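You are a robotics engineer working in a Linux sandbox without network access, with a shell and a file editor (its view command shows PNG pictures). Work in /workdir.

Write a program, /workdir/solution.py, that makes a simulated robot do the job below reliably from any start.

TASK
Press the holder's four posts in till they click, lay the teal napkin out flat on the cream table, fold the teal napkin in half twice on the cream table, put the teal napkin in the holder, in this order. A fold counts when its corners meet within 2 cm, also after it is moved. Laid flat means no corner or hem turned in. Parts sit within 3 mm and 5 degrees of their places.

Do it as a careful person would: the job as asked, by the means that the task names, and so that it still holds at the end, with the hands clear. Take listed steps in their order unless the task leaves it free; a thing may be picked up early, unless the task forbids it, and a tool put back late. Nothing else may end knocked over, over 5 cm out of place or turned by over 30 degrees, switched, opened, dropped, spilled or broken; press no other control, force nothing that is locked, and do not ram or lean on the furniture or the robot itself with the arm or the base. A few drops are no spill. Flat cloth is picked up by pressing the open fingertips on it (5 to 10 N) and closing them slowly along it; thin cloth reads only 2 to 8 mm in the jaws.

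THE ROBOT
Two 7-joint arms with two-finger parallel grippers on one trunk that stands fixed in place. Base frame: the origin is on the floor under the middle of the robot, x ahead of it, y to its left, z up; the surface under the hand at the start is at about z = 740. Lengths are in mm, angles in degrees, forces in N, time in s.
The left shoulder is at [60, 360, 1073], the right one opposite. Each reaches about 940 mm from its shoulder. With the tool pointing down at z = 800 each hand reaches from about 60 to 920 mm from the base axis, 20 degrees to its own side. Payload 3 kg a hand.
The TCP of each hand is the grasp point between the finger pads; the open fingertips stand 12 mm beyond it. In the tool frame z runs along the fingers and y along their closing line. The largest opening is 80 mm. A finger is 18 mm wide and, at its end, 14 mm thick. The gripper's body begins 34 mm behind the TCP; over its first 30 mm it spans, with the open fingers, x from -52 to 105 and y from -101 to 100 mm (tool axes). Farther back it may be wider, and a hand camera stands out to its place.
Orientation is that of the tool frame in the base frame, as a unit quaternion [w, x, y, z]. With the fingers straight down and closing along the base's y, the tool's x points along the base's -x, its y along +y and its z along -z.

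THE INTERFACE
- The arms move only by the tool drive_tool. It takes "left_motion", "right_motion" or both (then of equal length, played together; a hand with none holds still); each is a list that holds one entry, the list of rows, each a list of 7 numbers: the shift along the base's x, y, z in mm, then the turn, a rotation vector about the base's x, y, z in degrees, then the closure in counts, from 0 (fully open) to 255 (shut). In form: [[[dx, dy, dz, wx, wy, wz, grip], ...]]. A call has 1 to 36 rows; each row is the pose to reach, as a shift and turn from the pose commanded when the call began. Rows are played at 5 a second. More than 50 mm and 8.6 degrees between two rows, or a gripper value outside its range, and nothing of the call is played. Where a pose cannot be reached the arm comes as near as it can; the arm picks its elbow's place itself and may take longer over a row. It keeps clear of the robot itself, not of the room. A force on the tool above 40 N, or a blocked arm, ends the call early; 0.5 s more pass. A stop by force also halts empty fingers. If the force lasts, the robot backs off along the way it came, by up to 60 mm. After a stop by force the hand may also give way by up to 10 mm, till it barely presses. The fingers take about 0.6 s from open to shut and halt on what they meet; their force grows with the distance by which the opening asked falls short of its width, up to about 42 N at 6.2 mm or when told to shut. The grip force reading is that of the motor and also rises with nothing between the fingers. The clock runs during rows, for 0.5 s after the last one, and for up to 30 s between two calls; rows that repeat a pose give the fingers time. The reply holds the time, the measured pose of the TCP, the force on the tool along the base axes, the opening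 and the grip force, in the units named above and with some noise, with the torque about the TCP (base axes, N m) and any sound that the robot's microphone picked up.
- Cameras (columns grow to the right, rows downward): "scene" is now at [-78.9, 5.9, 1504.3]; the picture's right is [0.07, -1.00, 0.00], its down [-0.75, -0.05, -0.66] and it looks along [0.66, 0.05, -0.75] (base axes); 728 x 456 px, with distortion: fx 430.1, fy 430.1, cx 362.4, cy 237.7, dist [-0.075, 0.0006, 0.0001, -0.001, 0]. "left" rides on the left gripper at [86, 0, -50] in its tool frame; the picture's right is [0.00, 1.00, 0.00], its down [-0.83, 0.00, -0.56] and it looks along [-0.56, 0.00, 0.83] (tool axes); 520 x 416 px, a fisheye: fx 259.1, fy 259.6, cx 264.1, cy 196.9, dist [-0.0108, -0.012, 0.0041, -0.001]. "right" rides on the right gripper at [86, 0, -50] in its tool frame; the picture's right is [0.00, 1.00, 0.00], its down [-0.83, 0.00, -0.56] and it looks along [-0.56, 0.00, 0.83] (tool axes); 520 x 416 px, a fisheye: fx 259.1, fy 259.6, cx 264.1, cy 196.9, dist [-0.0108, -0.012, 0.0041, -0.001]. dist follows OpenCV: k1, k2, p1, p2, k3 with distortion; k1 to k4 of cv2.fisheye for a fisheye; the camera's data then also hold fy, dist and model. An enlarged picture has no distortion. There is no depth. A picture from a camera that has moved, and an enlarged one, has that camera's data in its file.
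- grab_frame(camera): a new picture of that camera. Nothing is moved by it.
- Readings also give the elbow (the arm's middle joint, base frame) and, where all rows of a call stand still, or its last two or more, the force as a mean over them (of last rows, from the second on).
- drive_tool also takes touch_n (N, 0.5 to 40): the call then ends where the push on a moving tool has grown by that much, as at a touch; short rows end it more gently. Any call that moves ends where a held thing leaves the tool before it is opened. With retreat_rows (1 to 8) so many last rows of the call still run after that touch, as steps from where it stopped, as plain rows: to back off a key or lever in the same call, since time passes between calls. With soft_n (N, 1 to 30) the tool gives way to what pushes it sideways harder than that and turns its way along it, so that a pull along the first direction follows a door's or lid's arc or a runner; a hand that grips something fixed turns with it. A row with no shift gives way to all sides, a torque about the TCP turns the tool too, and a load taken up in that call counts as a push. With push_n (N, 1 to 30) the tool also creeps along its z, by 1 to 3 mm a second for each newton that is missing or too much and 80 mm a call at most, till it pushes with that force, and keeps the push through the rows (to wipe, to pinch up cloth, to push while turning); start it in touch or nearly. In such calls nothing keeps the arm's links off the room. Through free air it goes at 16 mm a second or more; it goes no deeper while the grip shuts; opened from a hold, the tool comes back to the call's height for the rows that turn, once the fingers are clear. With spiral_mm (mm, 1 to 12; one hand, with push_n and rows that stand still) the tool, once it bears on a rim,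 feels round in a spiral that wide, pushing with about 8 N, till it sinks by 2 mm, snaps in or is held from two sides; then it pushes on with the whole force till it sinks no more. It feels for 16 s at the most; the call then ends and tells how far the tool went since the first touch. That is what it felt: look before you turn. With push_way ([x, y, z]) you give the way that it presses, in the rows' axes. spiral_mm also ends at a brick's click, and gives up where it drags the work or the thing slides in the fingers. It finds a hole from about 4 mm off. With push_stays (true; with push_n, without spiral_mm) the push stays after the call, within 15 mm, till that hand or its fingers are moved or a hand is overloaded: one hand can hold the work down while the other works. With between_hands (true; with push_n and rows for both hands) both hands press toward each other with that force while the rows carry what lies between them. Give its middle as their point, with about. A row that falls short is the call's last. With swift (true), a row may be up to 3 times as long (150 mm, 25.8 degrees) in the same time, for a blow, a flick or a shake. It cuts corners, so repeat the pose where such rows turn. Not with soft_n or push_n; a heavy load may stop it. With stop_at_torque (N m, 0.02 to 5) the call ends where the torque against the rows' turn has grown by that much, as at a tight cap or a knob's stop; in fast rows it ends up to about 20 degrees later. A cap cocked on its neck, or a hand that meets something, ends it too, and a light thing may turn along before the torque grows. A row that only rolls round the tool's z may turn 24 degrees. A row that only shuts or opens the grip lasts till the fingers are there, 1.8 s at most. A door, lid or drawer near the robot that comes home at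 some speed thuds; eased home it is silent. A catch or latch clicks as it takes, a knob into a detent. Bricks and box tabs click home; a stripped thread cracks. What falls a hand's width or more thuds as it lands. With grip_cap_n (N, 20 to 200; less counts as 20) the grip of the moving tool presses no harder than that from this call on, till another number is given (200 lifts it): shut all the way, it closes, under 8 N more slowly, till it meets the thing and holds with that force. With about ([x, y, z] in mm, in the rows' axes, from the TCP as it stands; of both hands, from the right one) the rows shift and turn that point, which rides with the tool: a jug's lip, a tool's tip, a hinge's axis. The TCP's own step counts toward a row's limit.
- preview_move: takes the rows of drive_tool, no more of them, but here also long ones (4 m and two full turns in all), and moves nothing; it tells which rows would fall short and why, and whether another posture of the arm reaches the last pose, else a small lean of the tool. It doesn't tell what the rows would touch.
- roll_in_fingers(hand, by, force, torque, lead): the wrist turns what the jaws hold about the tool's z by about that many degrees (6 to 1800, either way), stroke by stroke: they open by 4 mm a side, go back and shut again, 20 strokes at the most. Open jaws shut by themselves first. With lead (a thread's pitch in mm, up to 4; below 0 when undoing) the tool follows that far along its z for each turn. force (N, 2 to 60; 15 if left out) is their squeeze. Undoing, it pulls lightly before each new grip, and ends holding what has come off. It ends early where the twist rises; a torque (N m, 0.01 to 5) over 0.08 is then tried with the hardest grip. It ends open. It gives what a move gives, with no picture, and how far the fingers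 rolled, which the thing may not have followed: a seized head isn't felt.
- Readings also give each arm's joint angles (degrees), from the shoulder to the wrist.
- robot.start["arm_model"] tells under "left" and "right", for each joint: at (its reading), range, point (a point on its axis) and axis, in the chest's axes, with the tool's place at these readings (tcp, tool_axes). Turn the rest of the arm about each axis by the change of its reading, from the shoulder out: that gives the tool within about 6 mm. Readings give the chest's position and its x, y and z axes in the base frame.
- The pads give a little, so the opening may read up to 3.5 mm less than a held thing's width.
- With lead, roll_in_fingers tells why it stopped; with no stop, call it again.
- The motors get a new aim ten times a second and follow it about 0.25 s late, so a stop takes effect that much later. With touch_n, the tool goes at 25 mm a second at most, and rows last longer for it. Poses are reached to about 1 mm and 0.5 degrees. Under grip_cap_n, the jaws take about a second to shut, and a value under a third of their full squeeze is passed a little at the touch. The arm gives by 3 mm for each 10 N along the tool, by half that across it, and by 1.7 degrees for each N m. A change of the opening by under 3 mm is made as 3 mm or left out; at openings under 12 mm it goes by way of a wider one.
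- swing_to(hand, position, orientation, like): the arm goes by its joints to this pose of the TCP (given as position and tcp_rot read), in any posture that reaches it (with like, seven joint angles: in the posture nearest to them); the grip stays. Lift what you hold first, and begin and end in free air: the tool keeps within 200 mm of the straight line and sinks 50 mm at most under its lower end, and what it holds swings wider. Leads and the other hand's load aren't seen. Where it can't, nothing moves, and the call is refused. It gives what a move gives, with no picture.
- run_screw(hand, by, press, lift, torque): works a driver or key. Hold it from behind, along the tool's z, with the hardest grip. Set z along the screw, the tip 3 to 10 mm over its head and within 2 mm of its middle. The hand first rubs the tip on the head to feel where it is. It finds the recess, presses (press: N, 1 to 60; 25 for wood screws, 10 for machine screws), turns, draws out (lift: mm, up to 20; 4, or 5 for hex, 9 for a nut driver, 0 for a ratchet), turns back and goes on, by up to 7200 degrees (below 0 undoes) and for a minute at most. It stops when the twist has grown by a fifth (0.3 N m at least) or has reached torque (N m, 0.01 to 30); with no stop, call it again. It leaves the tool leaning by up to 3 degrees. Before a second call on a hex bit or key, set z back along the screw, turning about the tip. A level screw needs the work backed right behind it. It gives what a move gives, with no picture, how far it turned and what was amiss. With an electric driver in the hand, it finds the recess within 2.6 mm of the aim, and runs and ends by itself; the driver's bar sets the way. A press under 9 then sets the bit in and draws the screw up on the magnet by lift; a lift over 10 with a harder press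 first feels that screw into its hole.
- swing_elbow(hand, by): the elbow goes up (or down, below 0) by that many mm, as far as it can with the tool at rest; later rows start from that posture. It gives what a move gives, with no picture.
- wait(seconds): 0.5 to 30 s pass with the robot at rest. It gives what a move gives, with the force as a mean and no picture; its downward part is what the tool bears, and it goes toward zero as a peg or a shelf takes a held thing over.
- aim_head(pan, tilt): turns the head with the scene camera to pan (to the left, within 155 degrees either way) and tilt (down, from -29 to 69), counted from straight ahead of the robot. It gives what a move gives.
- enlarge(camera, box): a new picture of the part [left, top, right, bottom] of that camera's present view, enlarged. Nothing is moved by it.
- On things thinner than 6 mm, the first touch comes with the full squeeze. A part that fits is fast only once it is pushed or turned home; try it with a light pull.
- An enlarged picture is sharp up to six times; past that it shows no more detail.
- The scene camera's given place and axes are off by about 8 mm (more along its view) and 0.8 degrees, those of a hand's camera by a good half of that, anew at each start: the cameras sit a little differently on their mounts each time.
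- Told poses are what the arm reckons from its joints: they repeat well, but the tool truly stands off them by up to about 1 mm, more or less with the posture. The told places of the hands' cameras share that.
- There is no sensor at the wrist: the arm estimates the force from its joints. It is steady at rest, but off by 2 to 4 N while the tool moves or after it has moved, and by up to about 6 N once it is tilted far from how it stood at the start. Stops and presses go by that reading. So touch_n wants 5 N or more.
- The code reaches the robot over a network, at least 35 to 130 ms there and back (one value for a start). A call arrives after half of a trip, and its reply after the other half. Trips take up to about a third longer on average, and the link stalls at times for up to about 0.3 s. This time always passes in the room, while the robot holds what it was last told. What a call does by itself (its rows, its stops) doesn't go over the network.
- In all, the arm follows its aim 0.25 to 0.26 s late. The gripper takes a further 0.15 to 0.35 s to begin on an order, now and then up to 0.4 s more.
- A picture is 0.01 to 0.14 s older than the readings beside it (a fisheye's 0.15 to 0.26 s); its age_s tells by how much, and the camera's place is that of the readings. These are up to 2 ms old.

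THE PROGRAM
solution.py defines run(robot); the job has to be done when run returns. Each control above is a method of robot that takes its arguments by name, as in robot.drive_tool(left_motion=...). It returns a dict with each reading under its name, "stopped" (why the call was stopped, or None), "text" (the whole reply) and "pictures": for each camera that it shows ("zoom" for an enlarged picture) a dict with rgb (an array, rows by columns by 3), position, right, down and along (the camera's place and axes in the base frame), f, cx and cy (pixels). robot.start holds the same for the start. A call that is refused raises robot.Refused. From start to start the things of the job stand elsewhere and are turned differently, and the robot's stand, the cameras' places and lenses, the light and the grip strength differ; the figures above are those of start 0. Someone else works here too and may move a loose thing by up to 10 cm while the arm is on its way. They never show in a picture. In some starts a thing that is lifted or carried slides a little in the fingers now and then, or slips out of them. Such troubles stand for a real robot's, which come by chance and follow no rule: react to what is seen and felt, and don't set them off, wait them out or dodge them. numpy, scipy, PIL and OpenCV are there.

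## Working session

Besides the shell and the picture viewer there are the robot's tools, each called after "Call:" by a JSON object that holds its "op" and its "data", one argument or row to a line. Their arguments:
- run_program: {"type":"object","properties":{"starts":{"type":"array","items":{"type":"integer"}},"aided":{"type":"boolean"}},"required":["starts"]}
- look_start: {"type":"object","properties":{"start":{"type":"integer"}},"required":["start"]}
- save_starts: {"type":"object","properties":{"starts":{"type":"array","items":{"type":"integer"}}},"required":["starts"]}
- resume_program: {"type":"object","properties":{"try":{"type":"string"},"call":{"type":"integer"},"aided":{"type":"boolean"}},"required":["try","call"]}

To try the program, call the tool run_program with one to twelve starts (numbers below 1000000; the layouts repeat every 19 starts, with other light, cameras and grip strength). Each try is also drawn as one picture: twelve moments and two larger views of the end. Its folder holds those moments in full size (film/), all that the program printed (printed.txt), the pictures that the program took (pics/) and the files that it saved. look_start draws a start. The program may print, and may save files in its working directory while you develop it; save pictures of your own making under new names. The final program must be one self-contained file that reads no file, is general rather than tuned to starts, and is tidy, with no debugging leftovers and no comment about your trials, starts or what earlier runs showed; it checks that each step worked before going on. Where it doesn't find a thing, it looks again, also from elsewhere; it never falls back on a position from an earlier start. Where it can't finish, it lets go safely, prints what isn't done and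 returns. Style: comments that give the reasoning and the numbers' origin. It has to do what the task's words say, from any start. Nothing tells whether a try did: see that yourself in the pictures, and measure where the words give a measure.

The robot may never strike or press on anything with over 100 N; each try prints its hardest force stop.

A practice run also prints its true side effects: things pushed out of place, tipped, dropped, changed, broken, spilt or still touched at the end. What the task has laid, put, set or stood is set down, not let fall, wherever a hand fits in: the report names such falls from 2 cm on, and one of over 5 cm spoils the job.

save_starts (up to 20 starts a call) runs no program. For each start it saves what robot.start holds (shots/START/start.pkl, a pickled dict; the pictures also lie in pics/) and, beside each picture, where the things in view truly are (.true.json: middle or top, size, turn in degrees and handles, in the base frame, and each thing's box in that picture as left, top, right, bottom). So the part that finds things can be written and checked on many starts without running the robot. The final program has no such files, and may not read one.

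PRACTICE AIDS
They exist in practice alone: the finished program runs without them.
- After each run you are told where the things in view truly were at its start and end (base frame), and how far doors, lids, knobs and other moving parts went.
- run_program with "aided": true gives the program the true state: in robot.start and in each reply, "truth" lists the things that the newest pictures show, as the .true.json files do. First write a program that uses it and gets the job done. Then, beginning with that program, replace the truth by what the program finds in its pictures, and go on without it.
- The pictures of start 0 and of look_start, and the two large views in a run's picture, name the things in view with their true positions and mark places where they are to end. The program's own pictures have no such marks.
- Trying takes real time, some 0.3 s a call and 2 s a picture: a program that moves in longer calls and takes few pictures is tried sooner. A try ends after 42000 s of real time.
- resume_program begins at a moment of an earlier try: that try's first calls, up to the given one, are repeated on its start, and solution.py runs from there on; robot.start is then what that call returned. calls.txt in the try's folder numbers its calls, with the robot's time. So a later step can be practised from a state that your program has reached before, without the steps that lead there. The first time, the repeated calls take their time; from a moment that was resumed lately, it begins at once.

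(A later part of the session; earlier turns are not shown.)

```bash
cd /workdir && grep -n 'elbow\|blocked\|limit\|DROPP\|lying grip\|loose' runs/013_start1/log.txt | sed 's/  */ /g' | cut -c1-200 | head -12; for s in 15 32; do echo == $s; src/lg.sh runs/013_start$s 1,900 200 | grep 'blocked\|limit\|DROPP\|lying grip\|loose\|left the\|elbow\|slide' | sed 's/(the readings are.*{/{/; s/ \[(\[.*//' | head -36; done
```

```text
5: elbow left 97 -> [247.1, 231.1, 1307.9] [30.1, 29.6, 12.3, 90.5, -7.7, 51.5, -110.5]
16:DROPPED [728.3 151.9]
21: loose [746.4 172.1 37.5] lying [754.4 171.6 40.5] 0.7 upright [723.9 182.6] 0.18 [([432.0, 416.0, 778.0], 0, -102.0), ([480.0, 406.0, 778.0], 0, -102.0), ([529.0, 395.0, 778.0], 0, -102.0), ([753.
22: lying grip left <[737.3 157. 753.5] yaw 40 lean [0. 0.]> <[737.1 157.1 753.6] yaw 40 lean [0.1 0. ]> 0.0
23: stop: stopped in row 14 (left hand): the arm was blocked (forearm on something outside); the commanded pose is now t {'left': <[ 495.3 332. 1180.5] yaw 8 lean [0.1 0.1]>}
25: stop: stopped in row 3 (left hand): the arm was blocked; the commanded pose is now the measured one {'left': <[ 477.6 344.2 1198.9] yaw 6 lean [0.3 0.2]>}
26: stop: stopped in row 3 (left hand): the arm was blocked; the commanded pose is now the measured one {'left': <[ 456.3 361.4 1220.1] yaw 3 lean [0.1 0.1]>}
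30: loose [742.4 97.6 37.5] lying [749.9 96.6 41.5] 0.72 upright [719. 108.3] 0.2 [([432.0, 416.0, 778.0], 0, -102.0), ([480.0, 406.0, 778.0], 0, -102.0), ([529.0, 395.0, 778.0], 0, -102.0), ([748.0, 
31: lying grip left <[733. 81.7 753.5] yaw 41 lean [0. 0.]> <[732.9 81.7 753.7] yaw 41 lean [0. 0.3]> 12.9
52:DROPPED [530. -66.6]
57: loose [343.7 -93.7 90. ] lying [345.2 -94.2 271. ] 0.61 upright [ 304.2 -110.4] 0.39 [([431.0, 417.0, 778.0], 0, -101.0), ([480.0, 407.0, 778.0], 0, -101.0), ([345.0, -94.0, 747.0], 90, 0.0), ([56
58: lying grip left <[344.8 -71.7 753.5] yaw -89 lean [ 0. -0.]> <[345.2 -71.8 753.1] yaw -89 lean [-0.3 -0. ]> 12.9
== 15
 elbow left 107 -> [233.9, 216.9, 1309.9] [29.6, 30.2, 28.1, 90.6, -15.4, 63.0, -105.8]
DROPPED [689.7 165.6]
 loose [688.1 129.8 97.5] lying [694.1 131.8 276.5] 0.64 upright [665.4 147.3] 0.14
 lying grip left <[691.5 154.2 753.5] yaw -84 lean [ 0. -0.]> <[690.7 154.3 753.8] yaw -84 lean [-0.4 0.1]> 12.7
 elbow left 107 -> [218.1, 148.2, 1265.0] [47.6, 39.9, 18.2, 94.9, -15.4, 47.9, 8.9]
DROPPED [406.2 53.9]
 loose [426.3 33.2 142.5] lying [429.3 33.7 141.5] 0.63 upright [400.9 24.9] 0.06
 lying grip left <[446.9 19.7 753.5] yaw -218 lean [-0. 0.]> <[447.3 19.7 753.9] yaw -219 lean [ 0.2 -0.2]> 12.7
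 stop: row 8 (left hand): the arm was blocked (forearm on something outside) {'left': <[ 455.7 212.6 1035.2] yaw -61 lean [ 0.3 -0. ]>}
 stop: row 14 (left hand): the arm was blocked (forearm on something outside) {'left': <[ 471.7 205.8 1127.7] yaw -16 lean [ 0.2 -0. ]>}
 stop: row 2 (left hand): the force on the tool passed its limit at 40 N {'left': <[638.1 -35.9 792.8] yaw -35 lean [-0.2 -0.2]>}
 stop: row 16 (left hand): the arm was blocked (forearm on something outside) {'left': <[ 488. 262. 1158.6] yaw -10 lean [ 0.3 -0.5]>}
 stop: row 3 (left hand): the arm was blocked (forearm on something outside) {'left': <[ 480.5 277. 1171.5] yaw -9 lean [ 0.3 -0.3]>}
 stop: row 2 (left hand): the arm was blocked {'left': <[ 478.7 279.5 1172.8] yaw -9 lean [ 0.2 -0.1]>}
 stop: row 3 (left hand): the arm was blocked {'left': <[ 472.6 292.1 1182.2] yaw -8 lean [ 0.2 -0. ]>}
 loose [563.7 -14.6 127.5] lying [570.7 -12.6 131.5] 0.62 upright [531.7 -30.3] 0.31
 stop: row 3 (left hand): the arm was blocked {'left': <[ 473.7 289.4 1179.2] yaw -10 lean [ 0.3 -0. ]>}
 lying grip left <[585.6 -29.5 771.5] yaw -228 lean [-0. 0.]> <[586.1 -29.7 771.7] yaw -228 lean [0.2 0.2]> 13.0
 stop: row 8 (left hand): the arm was blocked (forearm on something outside) {'left': <[ 455.3 205.3 1027.2] yaw -63 lean [0.5 0.4]>}
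 stop: row 4 (left hand): the force on the tool passed its limit at 50 N {'left': <[620.7 -33.3 778.7] yaw -35 lean [-0.3 -0.2]>}
 stop: row 14 (left hand): the arm was blocked (forearm on something outside) {'left': <[ 491.6 249.9 1148.7] yaw -11 lean [ 0.4 -0.4]>}
 stop: row 4 (left hand): the force on the tool passed its limit at 40 N {'left': <[615.6 -30.1 778.4] yaw -36 lean [-0.4 0.5]>}
 stop: row 7 (left hand): the held thing left the tool {'left': <[494.8 -5. 890.2] yaw -41 lean [-0.2 0.1]>}
 stop: row 12 (left hand): the arm was blocked (forearm on something outside) {'left': <[ 453.1 241.3 1131.8] yaw -15 lean [ 0.4 -0.3]>}
 stop: row 3 (left hand): the arm was blocked {'left': <[ 449.3 266.9 1154.3] yaw -12 lean [ 0.6 -0.2]>}
 stop: row 2 (left hand): the arm was blocked (forearm on something outside) {'left': <[ 448.1 272.4 1157.5] yaw -12 lean [ 0.3 -0. ]>}
 loose [516.6 1.1 157.5] lying [510.6 7.6 333.5] 0.67 upright [476.6 5.3] 0.34
 lying grip left <[490.4 17.6 771.5] yaw -27 lean [ 0. -0.]> <[490.7 17.4 771.9] yaw -26 lean [ 0.4 -0.4]> 13.0
 stop: row 12 (left hand): the arm was blocked (forearm on something outside) {'left': <[ 446. 276.5 1116.8] yaw -37 lean [ 0.4 -0.1]>}
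 slide: holder [ 532.6 -123.2 -39.8] goal [ 534.5 -339. 0. ]
 elbow right 132 -> [-40.0, -291.1, 1376.1] [-21.9, -35.3, 18.7, 123.8, 10.5, 90.2, -6.6]
 slide: holder [ 535.4 -326.4 4.7] goal [ 534.5 -339. 0. ]
 slide: holder [ 534. -342.2 0.8] goal [ 534.5 -339. 0. ]
== 32
 elbow left 97 -> [260.0, 257.9, 1310.0] [17.1, 30.0, 27.7, 95.0, -18.9, 45.2, -103.7]
DROPPED [719.4 125. ]
 loose [593.5 -61.5 75. ] lying [589. -64. 254.] 0.48 upright [586.7 -79.5] 0.21
 lying grip left <[595.2 -42.4 753.5] yaw -106 lean [-0. -0.]> <[595.2 -41.9 769.5] yaw -106 lean [ 0.1 -0.1]> 0.0
 loose [593.5 -61.5 75. ] lying [590. -63. 73.] 0.45 upright [591.7 -85.3] 0.21
 elbow right -133 -> [285.9, -261.9, 1287.1] [21.6, 34.6, 5.8, 116.7, -6.2, 29.1, -41.1]
 stop: row 1 (right hand): the force on the tool passed its limit at 40 N {'right': <[583.3 -84.9 770.2] yaw 73 lean [ 0.3 -0. ]>}
 lying grip right <[583.4 -84.6 753.5] yaw 73 lean [0. 0.]> <[582.8 -83.9 770.4] yaw 73 lean [ 0.3 -0. ]> 0.0
 loose [593.5 -61.5 75. ] lying [589.5 -62.5 75. ] 0.44 upright [591.9 -84.8] 0.21
 lying grip right <[583.7 -84.3 753.5] yaw 75 lean [0. 0.]> <[583.3 -84.5 770.5] yaw 75 lean [0. 0.3]> 0.0
 loose [577.3 -59.6 75. ] lying [578.8 -63.6 75. ] 0.5 upright [576.8 -81.8] 0.2
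 elbow right -136 -> [273.9, -268.0, 1301.2] [20.8, 31.1, 7.0, 119.5, -7.5, 29.7, -41.4]
 lying grip right <[573. -85.3 771.5] yaw 75 lean [0. 0.]> <[573.1 -85.6 771.4] yaw 75 lean [ 0.1 -0.2]> 0.0
 loose [593.5 -61.5 75. ] lying [590. -64. 254.] 0.46 upright [586.9 -82.5] 0.21
 lying grip left <[596.2 -42.4 753.5] yaw -106 lean [-0. -0.]> <[596.4 -42.3 769.6] yaw -106 lean [ 0.2 -0.1]> 0.0
 loose [593.5 -61.5 75. ] lying [589. -64. 254.] 0.45 upright [592.9 -81.3] 0.23
 stop: row 1 (left hand): the force on the tool passed its limit at 40 N {'left': <[595.5 -42.9 769.2] yaw -106 lean [ 0.5 -0.1]>}
 lying grip left <[595.2 -42.4 753.5] yaw -106 lean [-0. -0.]> <[595.4 -43. 769.4] yaw -106 lean [ 0.5 -0.1]> 0.0
 loose [577.3 -59.6 75. ] lying [579.3 -64.1 254. ] 0.48 upright [577.8 -80.6] 0.21
 lying grip left <[585.5 -42.5 771.5] yaw -106 lean [-0. -0.]> <[585.7 -42.2 771.3] yaw -106 lean [-0.3 -0. ]> 0.0
 loose [577.3 -59.6 75. ] lying [578.8 -64.6 254. ] 0.5 upright [576.5 -80.6] 0.23
 lying grip left <[585. -43. 771.5] yaw -106 lean [-0. -0.]> <[584.4 -42.5 771.4] yaw -106 lean [-0.3 0. ]> 0.0
 loose [577.3 -59.6 75. ] lying [579.8 -63.1 74. ] 0.5 upright [577.3 -81.6] 0.21
 lying grip right <[573.6 -84.7 771.5] yaw 74 lean [0. 0.]> <[573.8 -85.2 771.6] yaw 74 lean [-0.2 0.4]> 0.0
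 elbow right -94 -> [264.2, -285.0, 1316.9] [14.4, 27.5, 15.0, 114.2, -10.7, 39.7, 51.2]
 loose [591.5 -65.6 75. ] lying [588.5 -64.1 255. ] 0.46 upright [589.7 -89.4] 0.21
 lying grip left <[594.3 -42.3 753.5] yaw -105 lean [-0. -0.]> <[594.1 -42.1 769.4] yaw -105 lean [0.2 0.1]> 0.0
 loose [1106.9 478.1 90. ] lying [1117.9 480.1 89. ] 0.31 upright [1083.6 453.3] 0.07
 loose [770.4 131.8 172.5] lying [767.4 127.8 356.5] 0.66 upright [739.8 158.8] 0.1
 lying grip left <[744.9 129.2 753.5] yaw -4 lean [ 0. -0.]> <[744.7 129.2 753.4] yaw -4 lean [-0.2 0.2]> 12.6
 stop: row 3 (left hand): the arm was blocked (forearm on something outside) {'left': <[668. 38.6 889.7] yaw -90 lean [ -0. -45.]>, 'right': <[668.7 -69.5 990.1] yaw -0 lean [ 0.6 45. ]>}
 stop: row 2 (left hand): the arm was blocked {'left': <[667.7 40.4 889.6] yaw -90 lean [ 0.2 -44.5]>, 'right': <[668.6 -68.8 988.7] yaw -0 lean [ 0.8 44.7]>}
 stop: row 2 (left hand): the arm was blocked {'left': <[667.1 39.5 899.8] yaw -90 lean [ 0.4 -44.4]>}
 elbow left 209 -> [297.0, 310.8, 1291.9] [5.7, 33.8, 18.1, 104.4, 54.6, 39.7, -113.3]
DROPPED [605.4 -78.8]
 stop: row 16 (left hand): the arm was blocked (forearm on something outside) {'left': <[ 463.6 291.7 1187. ] yaw -11 lean [-2.9 4.8]>}
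```

```bash
cd /workdir && ls && ls src runs && wc -l src/*.py && cat src/a_core.py
```

```text
pics
runs
shots
solution.py
src
start0
v
runs:
002_start1
003_start0
004_start0
005_start18
005_start5
005_start9
006_start0
006_start17
006_start18
006_start2
006_start24
006_start7
007_start0
007_start18
007_start24
007_start7
008_start7
009_start0
009_start18
009_start5
009_start7
010_start0
010_start1
010_start15
010_start16
010_start17
010_start18
010_start5
010_start7
011_start1
011_start15
011_start17
011_start32
011_start5
011_start7
012_start32
013_start1
013_start15
013_start32
013_start7

src:
a_core.py
b_vision.py
base0.py
build.py
c_room.py
d_posts.py
dev.py
layouts.py
lg.sh
sheet.py
x1.py
x2.py
x3.py
z1.py
  321 src/a_core.py
  282 src/b_vision.py
   63 src/base0.py
   16 src/build.py
  265 src/c_room.py
  281 src/d_posts.py
   34 src/dev.py
   13 src/layouts.py
   28 src/sheet.py
   26 src/x1.py
   31 src/x2.py
    8 src/x3.py
   24 src/z1.py
 1392 total
import math

import cv2
import numpy as np
from scipy import ndimage, optimize
from scipy.spatial.transform import Rotation
import time, pickle, json  # DEV
np.set_printoptions(precision=1, suppress=True, linewidth=200)  # DEV
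def log(*a): open("log.txt", "a").write(" ".join(str(x) for x in a) + "\n")  # DEV

# Lengths are in mm, angles in degrees, forces in N; places are in the base frame.

# ---- The robot, from its description ----
HANDS = ("left", "right")
OTHER = {"left": "right", "right": "left"}
SIDE = {"left": 1.0, "right": -1.0}
SHOULDER = {"left": np.array([60.0, 360.0, 1073.0]), "right": np.array([60.0, -360.0, 1073.0])}
DOWN = np.diag([-1.0, 1.0, -1.0])   # fingers down, hand camera toward the robot
UP = np.array([0.0, 0.0, 1.0])
FULL_OPEN = 80.0
TIP = 12.0                          # the fingertips stand this far beyond the TCP
WRIST_BACK, WRIST_OFF = 207.0, 88.0  # the wrist's middle from the TCP (arm model)
ARM_MAX, ARM_MIN = 690.0, 245.0     # shoulder to wrist: 719 stretched, 225 folded, less a margin
ROLL_RANGE = {"left": (-195.0, 105.0), "right": (-105.0, 195.0)}  # last joint, less 14 degrees
MAX_ROWS = 36

TABLE_Z = 740.0


class Trouble(Exception):
    """A step has failed in a way that trying again does not mend."""


# ---- Geometry ----

def unit(v):
    v = np.asarray(v, float)
    return v / max(np.linalg.norm(v), 1e-9)


def heading(deg):
    """The level unit vector at that angle from the base's x."""
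    return np.array([math.cos(math.radians(deg)), math.sin(math.radians(deg))])


def angle_of(v):
    return math.degrees(math.atan2(v[1], v[0]))


def wrap(deg, period=360.0):
    return (deg + period / 2) % period - period / 2


def left_of(v):
    return np.array([-v[1], v[0]])


def at(xy, z):
    return np.array([xy[0], xy[1], z], float)


def dist(a, b):
    return float(np.linalg.norm(np.asarray(a, float) - np.asarray(b, float)))


def placed(points, pose):
    """Points of a thing's own plane in the base frame; its pose is (x, y, angle)."""
    u = heading(pose[2])
    return np.asarray(pose[:2]) + np.asarray(points, float) @ np.array([u, left_of(u)])


def rectangle(length, width):
    return np.array([[-1, -1], [1, -1], [1, 1], [-1, 1]]) * [length / 2, width / 2]


class Pose:
    """A tool pose: the TCP, a yaw about the vertical and a lean.

    At yaw 0 the hand camera looks along +x and the jaws close along y. The
    lean is a level vector: the fingers point that way by its length in degrees.
    Blending these numbers never winds the wrist the long way round.
    """

    def __init__(self, p, yaw=0.0, lean=(0.0, 0.0)):
        self.p, self.yaw, self.lean = np.array(p, float), float(yaw), np.array(lean, float)

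    @property
    def rot(self):
        swing = Rotation.from_rotvec([self.lean[1], -self.lean[0], 0.0], degrees=True)
        return (swing * Rotation.from_euler("z", self.yaw, degrees=True)).as_matrix() @ DOWN

    def moved(self, shift):
        return Pose(self.p + shift, self.yaw, self.lean)

    @property
    def tilt(self):
        return float(self.lean @ heading(self.yaw))

    def at_height(self, z):
        return Pose(at(self.p, z), self.yaw, self.lean)

    def blend(self, other, t):
        return Pose(self.p + t * (other.p - self.p), self.yaw + t * (other.yaw - self.yaw),
                    self.lean + t * (other.lean - self.lean))
    def __repr__(self): return f"<{self.p} yaw {self.yaw:.0f} lean {self.lean}>"  # DEV


def tilted(p, yaw, tilt):
    """A pose tilted about the jaws' closing line, so both fingertips stay level; above 0 the camera dips."""
    return Pose(p, yaw, tilt * heading(yaw))


def bearing(hand, p):
    """The direction from that hand's shoulder to a place."""
    return angle_of(np.asarray(p)[:2] - SHOULDER[hand][:2])


def wrist_of(hand, pose):
    z = pose.rot[:, 2]
    flange = pose.p - WRIST_BACK * z
    # The wrist's middle lies beside the tool's axis, toward the forearm, which comes from above.
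    back = SHOULDER[hand] + 150.0 * UP - flange
    return flange + WRIST_OFF * unit(back - (back @ z) * z)


def stretch(hand, pose):
    return dist(wrist_of(hand, pose), SHOULDER[hand])


def reaches(hand, pose, spare=0.0):
    low, high = ROLL_RANGE[hand]
    return (ARM_MIN + spare <= stretch(hand, pose) <= ARM_MAX - spare
            and low <= pose.yaw - bearing(hand, pose.p) <= high)


# ---- Cameras ----

class View:
    """A picture with its camera's place, corrected by a mount error (turn, shift in its axes)."""

    def __init__(self, picture, error=np.zeros(6)):
        self.picture, self.rgb = picture, picture["rgb"]
        told = np.array([picture["right"], picture["down"], picture["along"]], float).T
        told = Rotation.from_matrix(told).as_matrix()
        self.axes = told @ Rotation.from_rotvec(error[:3], degrees=True).as_matrix()
        self.eye = np.asarray(picture["position"], float) + told @ error[3:]
        self.focal = np.array([picture["f"], picture.get("fy", picture["f"])])
        self.middle = np.array([picture["cx"], picture["cy"]])
        self.size = np.array(self.rgb.shape[1::-1])

    def project(self, points):
        """The pixels of points (any shape ending in 3)."""
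        c = (np.asarray(points, float) - self.eye) @ self.axes
        k, model = self.picture.get("dist"), self.picture.get("model")
        if model == "fisheye":
            r = np.maximum(np.hypot(c[..., 0], c[..., 1]), 1e-9)
            t = np.arctan2(r, c[..., 2])
            bent = t * (1 + k[0] * t ** 2 + k[1] * t ** 4 + k[2] * t ** 6 + k[3] * t ** 8)
            xy = c[..., :2] * (np.where(t < 1.5, bent, 9.0) / r)[..., None]
        else:
            xy = c[..., :2] / np.maximum(c[..., 2:], 1.0)
            if model == "radial":
                x, y = np.clip(xy[..., 0], -1.5, 1.5), np.clip(xy[..., 1], -1.5, 1.5)
                r2 = x * x + y * y
                gain = 1 + k[0] * r2 + k[1] * r2 ** 2 + k[4] * r2 ** 3
                xy = np.stack([x * gain + 2 * k[2] * x * y + k[3] * (r2 + 2 * x * x),
                               y * gain + k[2] * (r2 + 2 * y * y) + 2 * k[3] * x * y], -1)
        return xy * self.focal + self.middle

    def rays(self, pixels):
        """Unit directions in the base frame through pixels (n by 2)."""
        xy = (np.asarray(pixels, float).reshape(-1, 1, 2) - self.middle) / self.focal
        k, model = self.picture.get("dist"), self.picture.get("model")
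        if model == "fisheye":
            xy = cv2.fisheye.undistortPoints(xy, np.eye(3), np.asarray(k, float))
        elif model == "radial":
            xy = cv2.undistortPoints(xy, np.eye(3), np.asarray(k, float))
        d = np.c_[xy.reshape(-1, 2), np.ones(len(xy))] @ self.axes.T
        return d / np.linalg.norm(d, axis=1, keepdims=True)

    def on_level(self, pixels, z):
        """Where the rays through pixels meet the level plane at height z (n by 2)."""
        d = self.rays(pixels)
        return (self.eye + d * ((z - self.eye[2]) / np.minimum(d[:, 2], -1e-3))[:, None])[:, :2]

    def sample(self, points, image=None):
        """The picture's values at points (rows by columns by 3); 0 outside the picture."""
        uv = self.project(points).astype(np.float32)
        return cv2.remap(self.rgb if image is None else image, uv[..., 0], uv[..., 1], cv2.INTER_LINEAR)


class Chart:
    """A level map seen from above, with x up and y to the left, `step` mm to a cell."""

    def __init__(self, centre, half, step):
        self.step = step
        self.origin = np.asarray(centre[:2], float) + half
        self.shape = tuple(np.round(np.ones(2) * 2 * half / step).astype(int) + 1)

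    def places(self, cells):
        return self.origin - np.asarray(cells, float)[..., ::-1] * self.step

    def cells(self, places):
        """(column, row) of places."""
        return ((self.origin - np.asarray(places, float)[..., :2]) / self.step)[..., ::-1]

    def grid(self, z):
        rows, cols = np.indices(self.shape)
        return np.dstack([self.places(np.dstack([cols, rows])), np.full(self.shape, float(z))])

    def mask(self, polygon):
        out = np.zeros(self.shape, np.uint8)
        cv2.fillPoly(out, [np.round(self.cells(polygon) * 16).astype(np.int32)], 1, shift=4)
        return out > 0


# ---- The robot's calls ----

class Rig:
    """Keeps the latest readings and turns poses into rows."""

    def __init__(self, robot):
        self.robot = robot
        self.now = dict(robot.start)
        self.opening = {h: self.width(h) if self.width(h) > 16 else 0.0 for h in HANDS}
        self.mount = {c: np.zeros(6) for c in ("scene",) + HANDS}

    def note(self, reply):
        self.now.update(reply)
        return reply

    def width(self, hand):
        return self.now[hand + "_width"]

    def force(self, hand):
        return np.array(self.now[hand + "_wrist_force"], float)

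    def rot(self, hand):
        w, x, y, z = self.now[hand + "_tcp_rot"]
        return Rotation.from_quat([x, y, z, w]).as_matrix()

    def pose(self, hand):
        rot, p = self.rot(hand), self.now[hand + "_position"]
        z = rot[:, 2]
        lean = unit(z[:2]) * math.degrees(math.acos(np.clip(-z[2], -1, 1)))
        yaw = angle_of((Pose(p, 0.0, lean).rot @ DOWN).T @ -rot[:, 0])
        middle = bearing(hand, p) + np.mean(ROLL_RANGE[hand])
        return Pose(p, middle + wrap(yaw - middle), lean)

    def play(self, rows, **options):
        """Plays {hand: [(pose or None for 'stay', opening), ...]}; a stop ends it."""
        count = len(next(iter(rows.values())))
        base = {h: (self.pose(h).p, self.rot(h)) for h in rows}
        for first in range(0, count, MAX_ROWS):
            motions = {}
            for hand, steps in rows.items():
                p0, rot0 = base[hand]
                out = []
                for pose, opening in steps[first:first + MAX_ROWS]:
                    p, rot = (p0, rot0) if pose is None else (pose.p, pose.rot)
                    turn = Rotation.from_matrix(rot @ rot0.T).as_rotvec(degrees=True)
                    out.append([*map(float, p - p0), *map(float, turn),
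                                int(round(255 * (1 - opening / FULL_OPEN)))])
                base[hand], self.opening[hand] = (p, rot), opening
                motions[hand + "_motion"] = [out]
            reply = self.note(self.robot.drive_tool(**motions, **options))
            if reply["stopped"]:
                log("      stop:", reply["stopped"][:110], {h: self.pose(h) for h in rows})  # DEV
                break
        return reply

    def follow(self, ways, speed=200.0, opening=None, rest=0, **options):
        """Takes the hands through {hand: [poses]} together, starting and ending gently."""
        ways = {h: [self.pose(h)] + list(w) for h, w in ways.items()}
        legs = len(next(iter(ways.values()))) - 1
        # Each leg's length in rows: five rows a second, at most 45 mm and 7.5 degrees a row.
        spans = [max(max(dist(w[i].p, w[i + 1].p) / min(speed / 5, 45.0),
                         math.hypot(w[i + 1].yaw - w[i].yaw, dist(w[i].lean, w[i + 1].lean)) / 7.0, 1e-3)
                     for w in ways.values()) for i in range(legs)]
        marks = np.r_[0.0, np.cumsum(spans)]
        count = math.ceil(marks[-1]) + (1 if marks[-1] > 1.5 else 0)
        steps = np.ones(count)
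        steps[[0, -1]] = 0.5
        times = np.interp(np.cumsum(steps) / steps.sum() * marks[-1], marks, np.arange(legs + 1))
        rows = {}
        for hand, way in ways.items():
            gap = self.opening[hand] if opening is None else opening
            poses = [way[min(int(t), legs - 1)].blend(way[min(int(t), legs - 1) + 1], t - min(int(t), legs - 1))
                     for t in times]
            rows[hand] = [(pose, gap) for pose in poses + poses[-1:] * rest]
        return self.play(rows, **options)

    def go(self, goals, **options):
        return self.follow({h: [pose] for h, pose in goals.items()}, **options)

    def set_jaws(self, hands, opening, rows=1, rest=2, **options):
        """Takes the jaws to that opening in so many rows, with the hands at rest."""
        return self.play({h: [(None, w) for w in np.linspace(self.opening[h], opening, rows + 1)[1:]]
                          + [(None, opening)] * rest for h in hands}, **options)

    def wait(self, seconds):
        return self.note(self.robot.wait(seconds=seconds))

    def look(self, camera):
        picture = self.note(self.robot.grab_frame(camera=camera))["pictures"][camera]
        return View(picture, self.mount[camera])

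    def enlarge(self, view, points):
        """The part of the head's present view that holds these points, enlarged."""
        pixels = view.project(points)
        box = np.r_[np.maximum(pixels.min(0), 0), np.minimum(pixels.max(0), view.size - 1)]
        reply = self.note(self.robot.enlarge(camera="scene", box=[int(v) for v in box]))
        return View(reply["pictures"]["zoom"], self.mount["scene"])
# DEV<


def devtruth(rig, name):
    t = rig.now.get("truth") or []
    t = t["things"] if isinstance(t, dict) else t
    return [(x.get("centre"), x.get("tilt"), x.get("yaw")) if "own_corners" not in x else (np.array(x["own_corners"]).astype(int).tolist(), x["lies_open"], x["top_z"]) for x in t if x["name"] == name]
# DEV>
```

```bash
cd /workdir && cat src/b_vision.py
```

```text
# ---- The things, as measured on them ----
TABLE_SIZE = (690.0, 990.0)
HOLDER_SIDE, HOLDER_Z = 270.0, 758.0
HOLES = 121.0 * np.array([[1, 0], [0, 1], [-1, 0], [0, -1]])   # one in the middle of each side
HOLE_RADIUS = 7.3
BLOCK_SIZE, BLOCK_Z = (200.0, 40.0), 758.0
SEATS = np.array([[-75.0, 0], [-25, 0], [25, 0], [75, 0]])     # the posts' places in the block
POST_RADIUS, POST_LENGTH, POST_FOOT_Z = 7.0, 69.0, 744.0       # block and holder take 14 mm of it
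BALL_RADIUS = 7.6                                              # a post ends in a ball at its top
POST_SEEN = 0.35                                               # posts score 0.5 to 0.8, bare table under 0.2
# The cameras' mount errors by the description: degrees, then mm, most along the view.
MOUNT_SPREAD = {camera: share * np.array([0.8, 0.8, 0.8, 8.0, 8.0, 20.0])
                for camera, share in (("scene", 1.0), ("left", 0.6), ("right", 0.6))}


# ---- Finding the rigid things ----

def tints(view, cream=np.zeros(3), blur=0.7):
    """Log red/green, log green/blue and log brightness, each less the table's own value.

    Ratios hardly change in shadow, and taking the table as zero removes a camera's
    colour cast. In the first, teal is under -0.3, beech near 0.17, the holder near 0.35.
    """
    logs = np.log(cv2.GaussianBlur(view.rgb.astype(np.float32), (0, 0), blur) + 4.0)
    out = np.dstack([logs[..., 0] - logs[..., 1], logs[..., 1] - logs[..., 2], logs[..., 1]])
    return (out - cream).astype(np.float32)


def seen(view, points, margin=4):
    """Which points fall into the picture; a hand camera's own fingers and dark rim are left out."""
    uv = view.project(points)
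    inside = np.all((uv > margin) & (uv < view.size - margin), axis=-1)
    if view.picture.get("model") == "fisheye":
        xy = (uv - view.middle) / view.focal
        # The fingertips begin 0.25 rad under the axis; the lens is dark beyond 1.05 rad.
        inside &= (xy[..., 1] < 0.24) & (np.linalg.norm(xy, axis=-1) < 1.0)
    return inside


def cream_of(view, area):
    """The table's tints in this camera: it fills most of that area, so the median is its own."""
    chart = Chart(np.mean(area, 0), 500.0, 8.0)
    grid = chart.grid(TABLE_Z)
    return np.median(view.sample(grid, tints(view))[chart.mask(area) & seen(view, grid)], axis=0)


def best_rectangle(chart, score, size, angles, rim=0.0):
    """The pose at which a rectangle covers the most score, and its mean score there.

    With a rim, the score in a band that wide round it counts against it.
    """
    best = (-np.inf, None)
    half = math.ceil((math.hypot(*size) / 2 + 1.5 * rim) / chart.step) * chart.step
    stencil = Chart((0, 0), half, chart.step)
    for angle in angles:
        inner = stencil.mask(placed(rectangle(*size), (0, 0, angle)))
        band = stencil.mask(placed(rectangle(size[0] + 2 * rim, size[1] + 2 * rim), (0, 0, angle))) & ~inner
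        kernel = inner / inner.sum() - band / max(band.sum(), 1)
        fit = cv2.filter2D(score.astype(np.float32), -1, kernel.astype(np.float32), borderType=cv2.BORDER_CONSTANT)
        _, value, _, cell = cv2.minMaxLoc(fit)
        if value > best[0]:
            best = (value, np.array([*chart.places(cell), angle]))
    return best[1], best[0]


def find_table(view, cream):
    chart = Chart((680.0, 50.0), np.array([560.0, 680.0]), 4.0)
    t = view.sample(chart.grid(TABLE_Z), tints(view, cream, 1.2))
    # The walls are yellower by 0.3, the counter is bluer by 0.12, the table's front is darker.
    top = (np.abs(t[..., 0]) < 0.06) & (t[..., 1] > -0.075) & (t[..., 1] < 0.12) & (t[..., 2] > -0.3)
    pose, share = best_rectangle(chart, top, TABLE_SIZE, np.arange(-8.0, 8.1, 1.0))
    return pose if share > 0.5 else None


def box_edges(view, feature, pose, size, top_z, reach, light=None):
    """Points (place, side) of a flat box's outline, where the feature falls off outward."""
    corners = placed(rectangle(*size), pose)
    steps = np.arange(-reach, reach + 0.01, 0.25)
    found = []
    for side in range(4):
        a, b = corners[side], corners[(side + 1) % 4]
        out = -left_of(unit(b - a))
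        # Where the camera sees the side face, the outline is that face's lower edge. A dark face runs
        # into its shadow there, so with `light` given the step from the top to the face is taken.
        slant = (view.eye[:2] - a) @ out / (view.eye[2] - top_z)
        image, z = (light, top_z) if light is not None and slant > 0.2 else (feature, TABLE_Z if slant > 0 else top_z)
        count = int(dist(a, b) / 4)
        feet = a + np.linspace(0.08, 0.92, count)[:, None] * (b - a)
        lines = feet[:, None] + steps[:, None] * out
        lines = np.dstack([lines, np.full(lines.shape[:2], z)])
        fall = -ndimage.gaussian_filter1d(view.sample(lines, image), 3.0, order=1, mode="nearest")
        fall = ndimage.uniform_filter1d(fall, 3, axis=0)
        for row, i in enumerate(fall.argmax(1)):
            if 0 < i < len(steps) - 1 and fall[row, i] > 0.012 and seen(view, lines[row, i]):
                found.append((lines[row, i, :2], side))
    return found


def fit_box(view, feature, pose, size, top_z, reaches, slack, light=None):
    """A flat box's pose from its outline, and how many points of each side lie within `slack` of it."""
    for reach in reaches:
        edges = box_edges(view, feature, pose, size, top_z, reach, light)
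        if len(edges) < 30:
            return pose, np.zeros(4, int)
        points, sides = np.array([e[0] for e in edges]), np.array([e[1] for e in edges])
        halves = np.where(sides % 2 == 0, size[1], size[0]) / 2

        def misfit(q):
            outward = np.array([heading(q[2] - 90 + 90 * s) for s in range(4)])[sides]
            return np.sum((points - q[:2]) * outward, axis=1) - halves

        pose = optimize.least_squares(misfit, pose, loss="soft_l1", f_scale=slack / 2).x
        fit = optimize.least_squares(misfit, pose, loss="cauchy", f_scale=slack / 2)
        pose = fit.x
    return pose, np.bincount(sides[np.abs(fit.fun) < slack], minlength=4)


def find_holder(view, cream, table):
    """The holder's pose, or None. Glare gives parts of it the table's tint, so its outline decides."""
    chart = Chart(table, np.array([370.0, 520.0]), 3.0)
    grid = chart.grid(HOLDER_Z - 5)
    t = tints(view, cream)
    wood = np.clip(np.minimum(t[..., 0] / 0.2, 0.2 - t[..., 2] / 0.4), 0, 1)
    score = view.sample(grid, wood) * (seen(view, grid) & chart.mask(placed(rectangle(*TABLE_SIZE), table)))
    pose, share = best_rectangle(chart, score, (HOLDER_SIDE,) * 2, np.arange(-45.0, 45.0, 2.0), 20.0)
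    if share < 0.3:
        return None
    outline = np.clip((t[..., 0] - 0.6 * t[..., 2]) / 0.5, 0, 1) * (t[..., 0] > -0.1)
    pose, counts = fit_box(view, outline, pose, (HOLDER_SIDE,) * 2, HOLDER_Z, (28.0, 12.0, 8.0), 4.0, t[..., 2])
    log("   holder", pose, round(share, 2), counts)  # DEV
    return pose if min(counts[0] + counts[2], counts[1] + counts[3]) >= 20 else None


def find_hole(view, guess, reach):
    """The middle of the dark hole within `reach` of a guess, or None."""
    if not seen(view, at(guess, HOLDER_Z), 12):
        return None
    chart = Chart(guess, reach + 15.0, 0.5)
    light = np.log(view.sample(chart.grid(HOLDER_Z)).astype(np.float32).mean(2) + 6.0)
    radius = np.hypot(*(np.indices((51, 51)) - 25)) * chart.step
    disc, ring = radius < HOLE_RADIUS - 1, (radius > HOLE_RADIUS + 1.5) & (radius < 12.5)
    contrast = cv2.filter2D(light, -1, (ring / ring.sum() - disc / disc.sum()).astype(np.float32))
    contrast[np.linalg.norm(chart.grid(0)[..., :2] - guess[:2], axis=-1) > reach] = 0
    _, value, _, cell = cv2.minMaxLoc(contrast)
    if value < 0.25:
        return None
    # The rim is where it gets lighter outward; a circle through it is not misled by a shiny bottom.
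    spokes = np.array([heading(a) for a in range(0, 360, 12)])
    steps = np.arange(3.0, 11.6, 0.25)
    rays = chart.places(cell) + spokes[:, None] * steps[:, None]
    profile = view.sample(np.dstack([rays, np.full(rays.shape[:2], HOLDER_Z)]), view.rgb.astype(np.float32)).mean(2)
    rim = rays[np.arange(len(spokes)), ndimage.gaussian_filter1d(profile, 3.0, order=1, mode="nearest").argmax(1)]
    fit = optimize.least_squares(lambda c: np.linalg.norm(rim - c[:2], axis=1) - c[2],
                                 [*chart.places(cell), HOLE_RADIUS], loss="cauchy", f_scale=0.4)
    return fit.x[:2] if abs(fit.x[2] - HOLE_RADIUS) < 1.3 and np.median(np.abs(fit.fun)) < 0.7 else None


def holes_in(view, holder):
    """{number: place} of the holes that this view shows; nothing unless three or more form the holder's pattern."""
    found = {k: find_hole(view, guess, 15.0) for k, guess in enumerate(placed(HOLES, holder))}
    found = {k: place for k, place in found.items() if place is not None}
    if len(found) < 3:
        return {}
    # As complex numbers the places are shift + turn * pattern; a camera's error changes the scale a little.
    pattern = np.c_[np.ones(len(found)), HOLES[list(found)] @ [1, 1j]]
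    places = np.array(list(found.values())) @ [1, 1j]
    misfit = pattern @ np.linalg.lstsq(pattern, places, rcond=None)[0] - places
    return found if np.abs(misfit).max() < 2.5 else {}


def fit_mounts(sightings, holder):
    """The cameras' mount errors and the holder's pose from (camera, picture, hole, pixel) sightings."""
    cameras = sorted({s[0] for s in sightings})

    def misfit(x):
        holes = placed(HOLES, x[:3])
        errors = {c: x[3 + 6 * i:9 + 6 * i] for i, c in enumerate(cameras)}
        # The told poses are good to about 0.7 mm, which weighs the holes against the spreads.
        out = [(View(picture, errors[c]).on_level(pixel, HOLDER_Z)[0] - holes[k]) / 0.7
               for c, picture, k, pixel in sightings]
        return np.concatenate(out + [errors[c] / MOUNT_SPREAD[c] for c in cameras])

    fit = optimize.least_squares(misfit, np.r_[holder, np.zeros(6 * len(cameras))], loss="soft_l1", f_scale=2.0)
    log("   mounts", {c: fit.x[3 + 6 * i:9 + 6 * i] for i, c in enumerate(cameras)}, "rms", round(0.7 * np.sqrt(np.mean(fit.fun[:2 * len(sightings)] ** 2)), 2), "n", len(sightings), "holder", fit.x[:3])  # DEV
    return {c: fit.x[3 + 6 * i:9 + 6 * i] for i, c in enumerate(cameras)}, fit.x[:3]


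def post_contrast(view, colours, feet, axes, sunk=0.0):
    """How well posts with these feet and axes (n by 3) fit, `sunk` deep in a hole.

    One score each for the two sides, the ball and the foot: beech inside, another colour outside.
    """
    def units(v):
        return v / np.linalg.norm(v, axis=-1, keepdims=True)

    sight = units(feet + POST_LENGTH / 2 * axes - view.eye)
    across = units(np.cross(axes, sight))
    over = np.cross(sight, across)
    rim = np.cross(axes, across) * np.where(np.sum(axes * sight, 1, keepdims=True) < 0, 1, -1)
    arc = np.array([heading(a) for a in np.linspace(20, 160, 10)])
    # Each mark: its place along the axis, across it, over it and on the foot's rim; its way out across and over.
    marks = np.array([(t, side * POST_RADIUS, 0, 0, side, 0) for side in (-1, 1) for t in np.linspace(sunk + 2, 52, 10)]
                     + [(POST_LENGTH - BALL_RADIUS, BALL_RADIUS * c, BALL_RADIUS * s, 0, c, s) for c, s in arc]
                     + [(sunk, POST_RADIUS * c, 0, POST_RADIUS * s, 0.5 * c, -1) for c, s in arc])
    places = feet[:, None] + marks[:, :4] @ np.stack([axes, across, over, rim], 1)
    outward = units(marks[:, 4:] @ np.stack([across, over], 1))
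    inside, outside = (view.sample(places + s * outward, colours) for s in (-1.2, 1.2))
    step = np.linalg.norm((inside - outside) * [3, 3, 1], axis=-1)
    step = step / (step + 0.5) * np.clip(inside[..., 0] / 0.1, 0, 1) * seen(view, places)
    return step.reshape(-1, 4, 10).mean(2)


def find_upright_post(view, cream, guess, foot_z, reach):
    """The place of the upright post that fits best within `reach` of a guess, and its score."""
    colours, sunk = tints(view, cream), HOLDER_Z - foot_z if foot_z > TABLE_Z else 0.0
    place, best = np.asarray(guess[:2], float), []
    # The last word is the foot's: the camera's mount was measured at that distance, not at the ball's.
    for half, step, parts in ((reach, 1.0, [0, 1, 2, 3]), (3.0, 0.25, [0, 1, 3])):
        feet = Chart(place, half, step).grid(foot_z).reshape(-1, 3)
        score = post_contrast(view, colours, feet, np.tile(UP, (len(feet), 1)), sunk)[:, parts].prod(1)
        place = feet[score.argmax(), :2]
        best.append(score.max() ** (1 / len(parts)))
    log("   post", place, "score", np.round(best, 2).tolist())  # DEV
    return place, best[0]


def find_lying_post(view, cream, guess, level):
    """The pose (middle, angle from foot to ball) of the post lying near a guessed one, and its score."""
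    colours, fits = tints(view, cream), []
    for flip in (0, 180):
        pose = guess + [0, 0, flip]
        for half, step, turns in ((18.0, 1.5, range(-12, 13, 4)), (2.0, 0.5, range(-3, 4))):
            middles = Chart(pose, half, step).grid(level + POST_RADIUS).reshape(-1, 3)
            axes = [np.tile(at(heading(pose[2] + turn), 0), (len(middles), 1)) for turn in turns]
            score = np.array([post_contrast(view, colours, middles - POST_LENGTH / 2 * a, a).prod(1) for a in axes])
            i, k = np.unravel_index(score.argmax(), score.shape)
            pose = np.r_[middles[k, :2], pose[2] + turns[i]]
        fits.append((pose, score.max() ** 0.25))
    log("   lying", [(p, round(float(s), 2)) for p, s in fits])  # DEV
    return max(fits, key=lambda fit: fit[1])


def find_beech_bar(view, cream, table, known):
    """The pose of the post-sized patch of beech outside the known things (sets of points), or None.

    Beech is yellower than the table, the holder and its glare alike.
    """
    chart = Chart(table, np.array([345.0, 495.0]), 2.0)
    grid = chart.grid(TABLE_Z + 12)
    t = view.sample(grid, tints(view, cream))
    score = np.clip((t[..., 1] - 0.8 * t[..., 0]) / 0.12, 0, 1) * np.clip(t[..., 0] / 0.05 - 1, 0, 1)
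    score *= seen(view, grid) & chart.mask(placed(rectangle(TABLE_SIZE[0] - 16, TABLE_SIZE[1] - 16), table))
    for points in known:
        shade = view.eye + (points - view.eye) * (grid[0, 0, 2] - view.eye[2]) / (points[:, 2:] - view.eye[2])
        hull = cv2.convexHull(shade[:, :2].astype(np.float32))[:, 0]
        score[ndimage.binary_dilation(chart.mask(hull), iterations=4)] = 0
    pose, share = best_rectangle(chart, score, (60.0, 12.0), np.arange(0.0, 180.0, 7.5), 12.0)
    log("   bar", pose, round(share, 2))  # DEV
    return pose if share > 0.25 else None


def beech_map(view, cream):
    """How like beech each pixel is, 0 to 1. Shadows on the table are tinted too, but darker for it."""
    t = tints(view, cream)
    return np.clip((t[..., 0] + 0.5 * t[..., 1] + 0.22 * np.minimum(t[..., 2], 0)) / 0.2, 0, 1) * (t[..., 0] < 0.42)


def find_block(view, cream, table, holder):
    chart = Chart(table, np.array([360.0, 510.0]), 2.5)
    grid = chart.grid(BLOCK_Z - 6)
    free = chart.mask(placed(rectangle(TABLE_SIZE[0] - 8, TABLE_SIZE[1] - 8), table)) & seen(view, grid)
    free &= ~chart.mask(placed(rectangle(HOLDER_SIDE + 24, HOLDER_SIDE + 24), holder))
    score = view.sample(grid, beech_map(view, cream)) * free
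    pose, share = best_rectangle(chart, score, BLOCK_SIZE, np.arange(-90.0, 90.0, 3.0), 14.0)
    return pose if share > 0.35 else None


def refine_block(view, cream, pose):
    """The block's pose from its outline in a close view, or None if the outline isn't there."""
    pose, counts = fit_box(view, beech_map(view, cream), pose, BLOCK_SIZE, BLOCK_Z, (12.0, 5.0, 3.0), 1.2)
    log("   block", pose, counts)  # DEV
    return pose if counts.sum() >= 35 and counts[1] + counts[3] >= 3 else None
```

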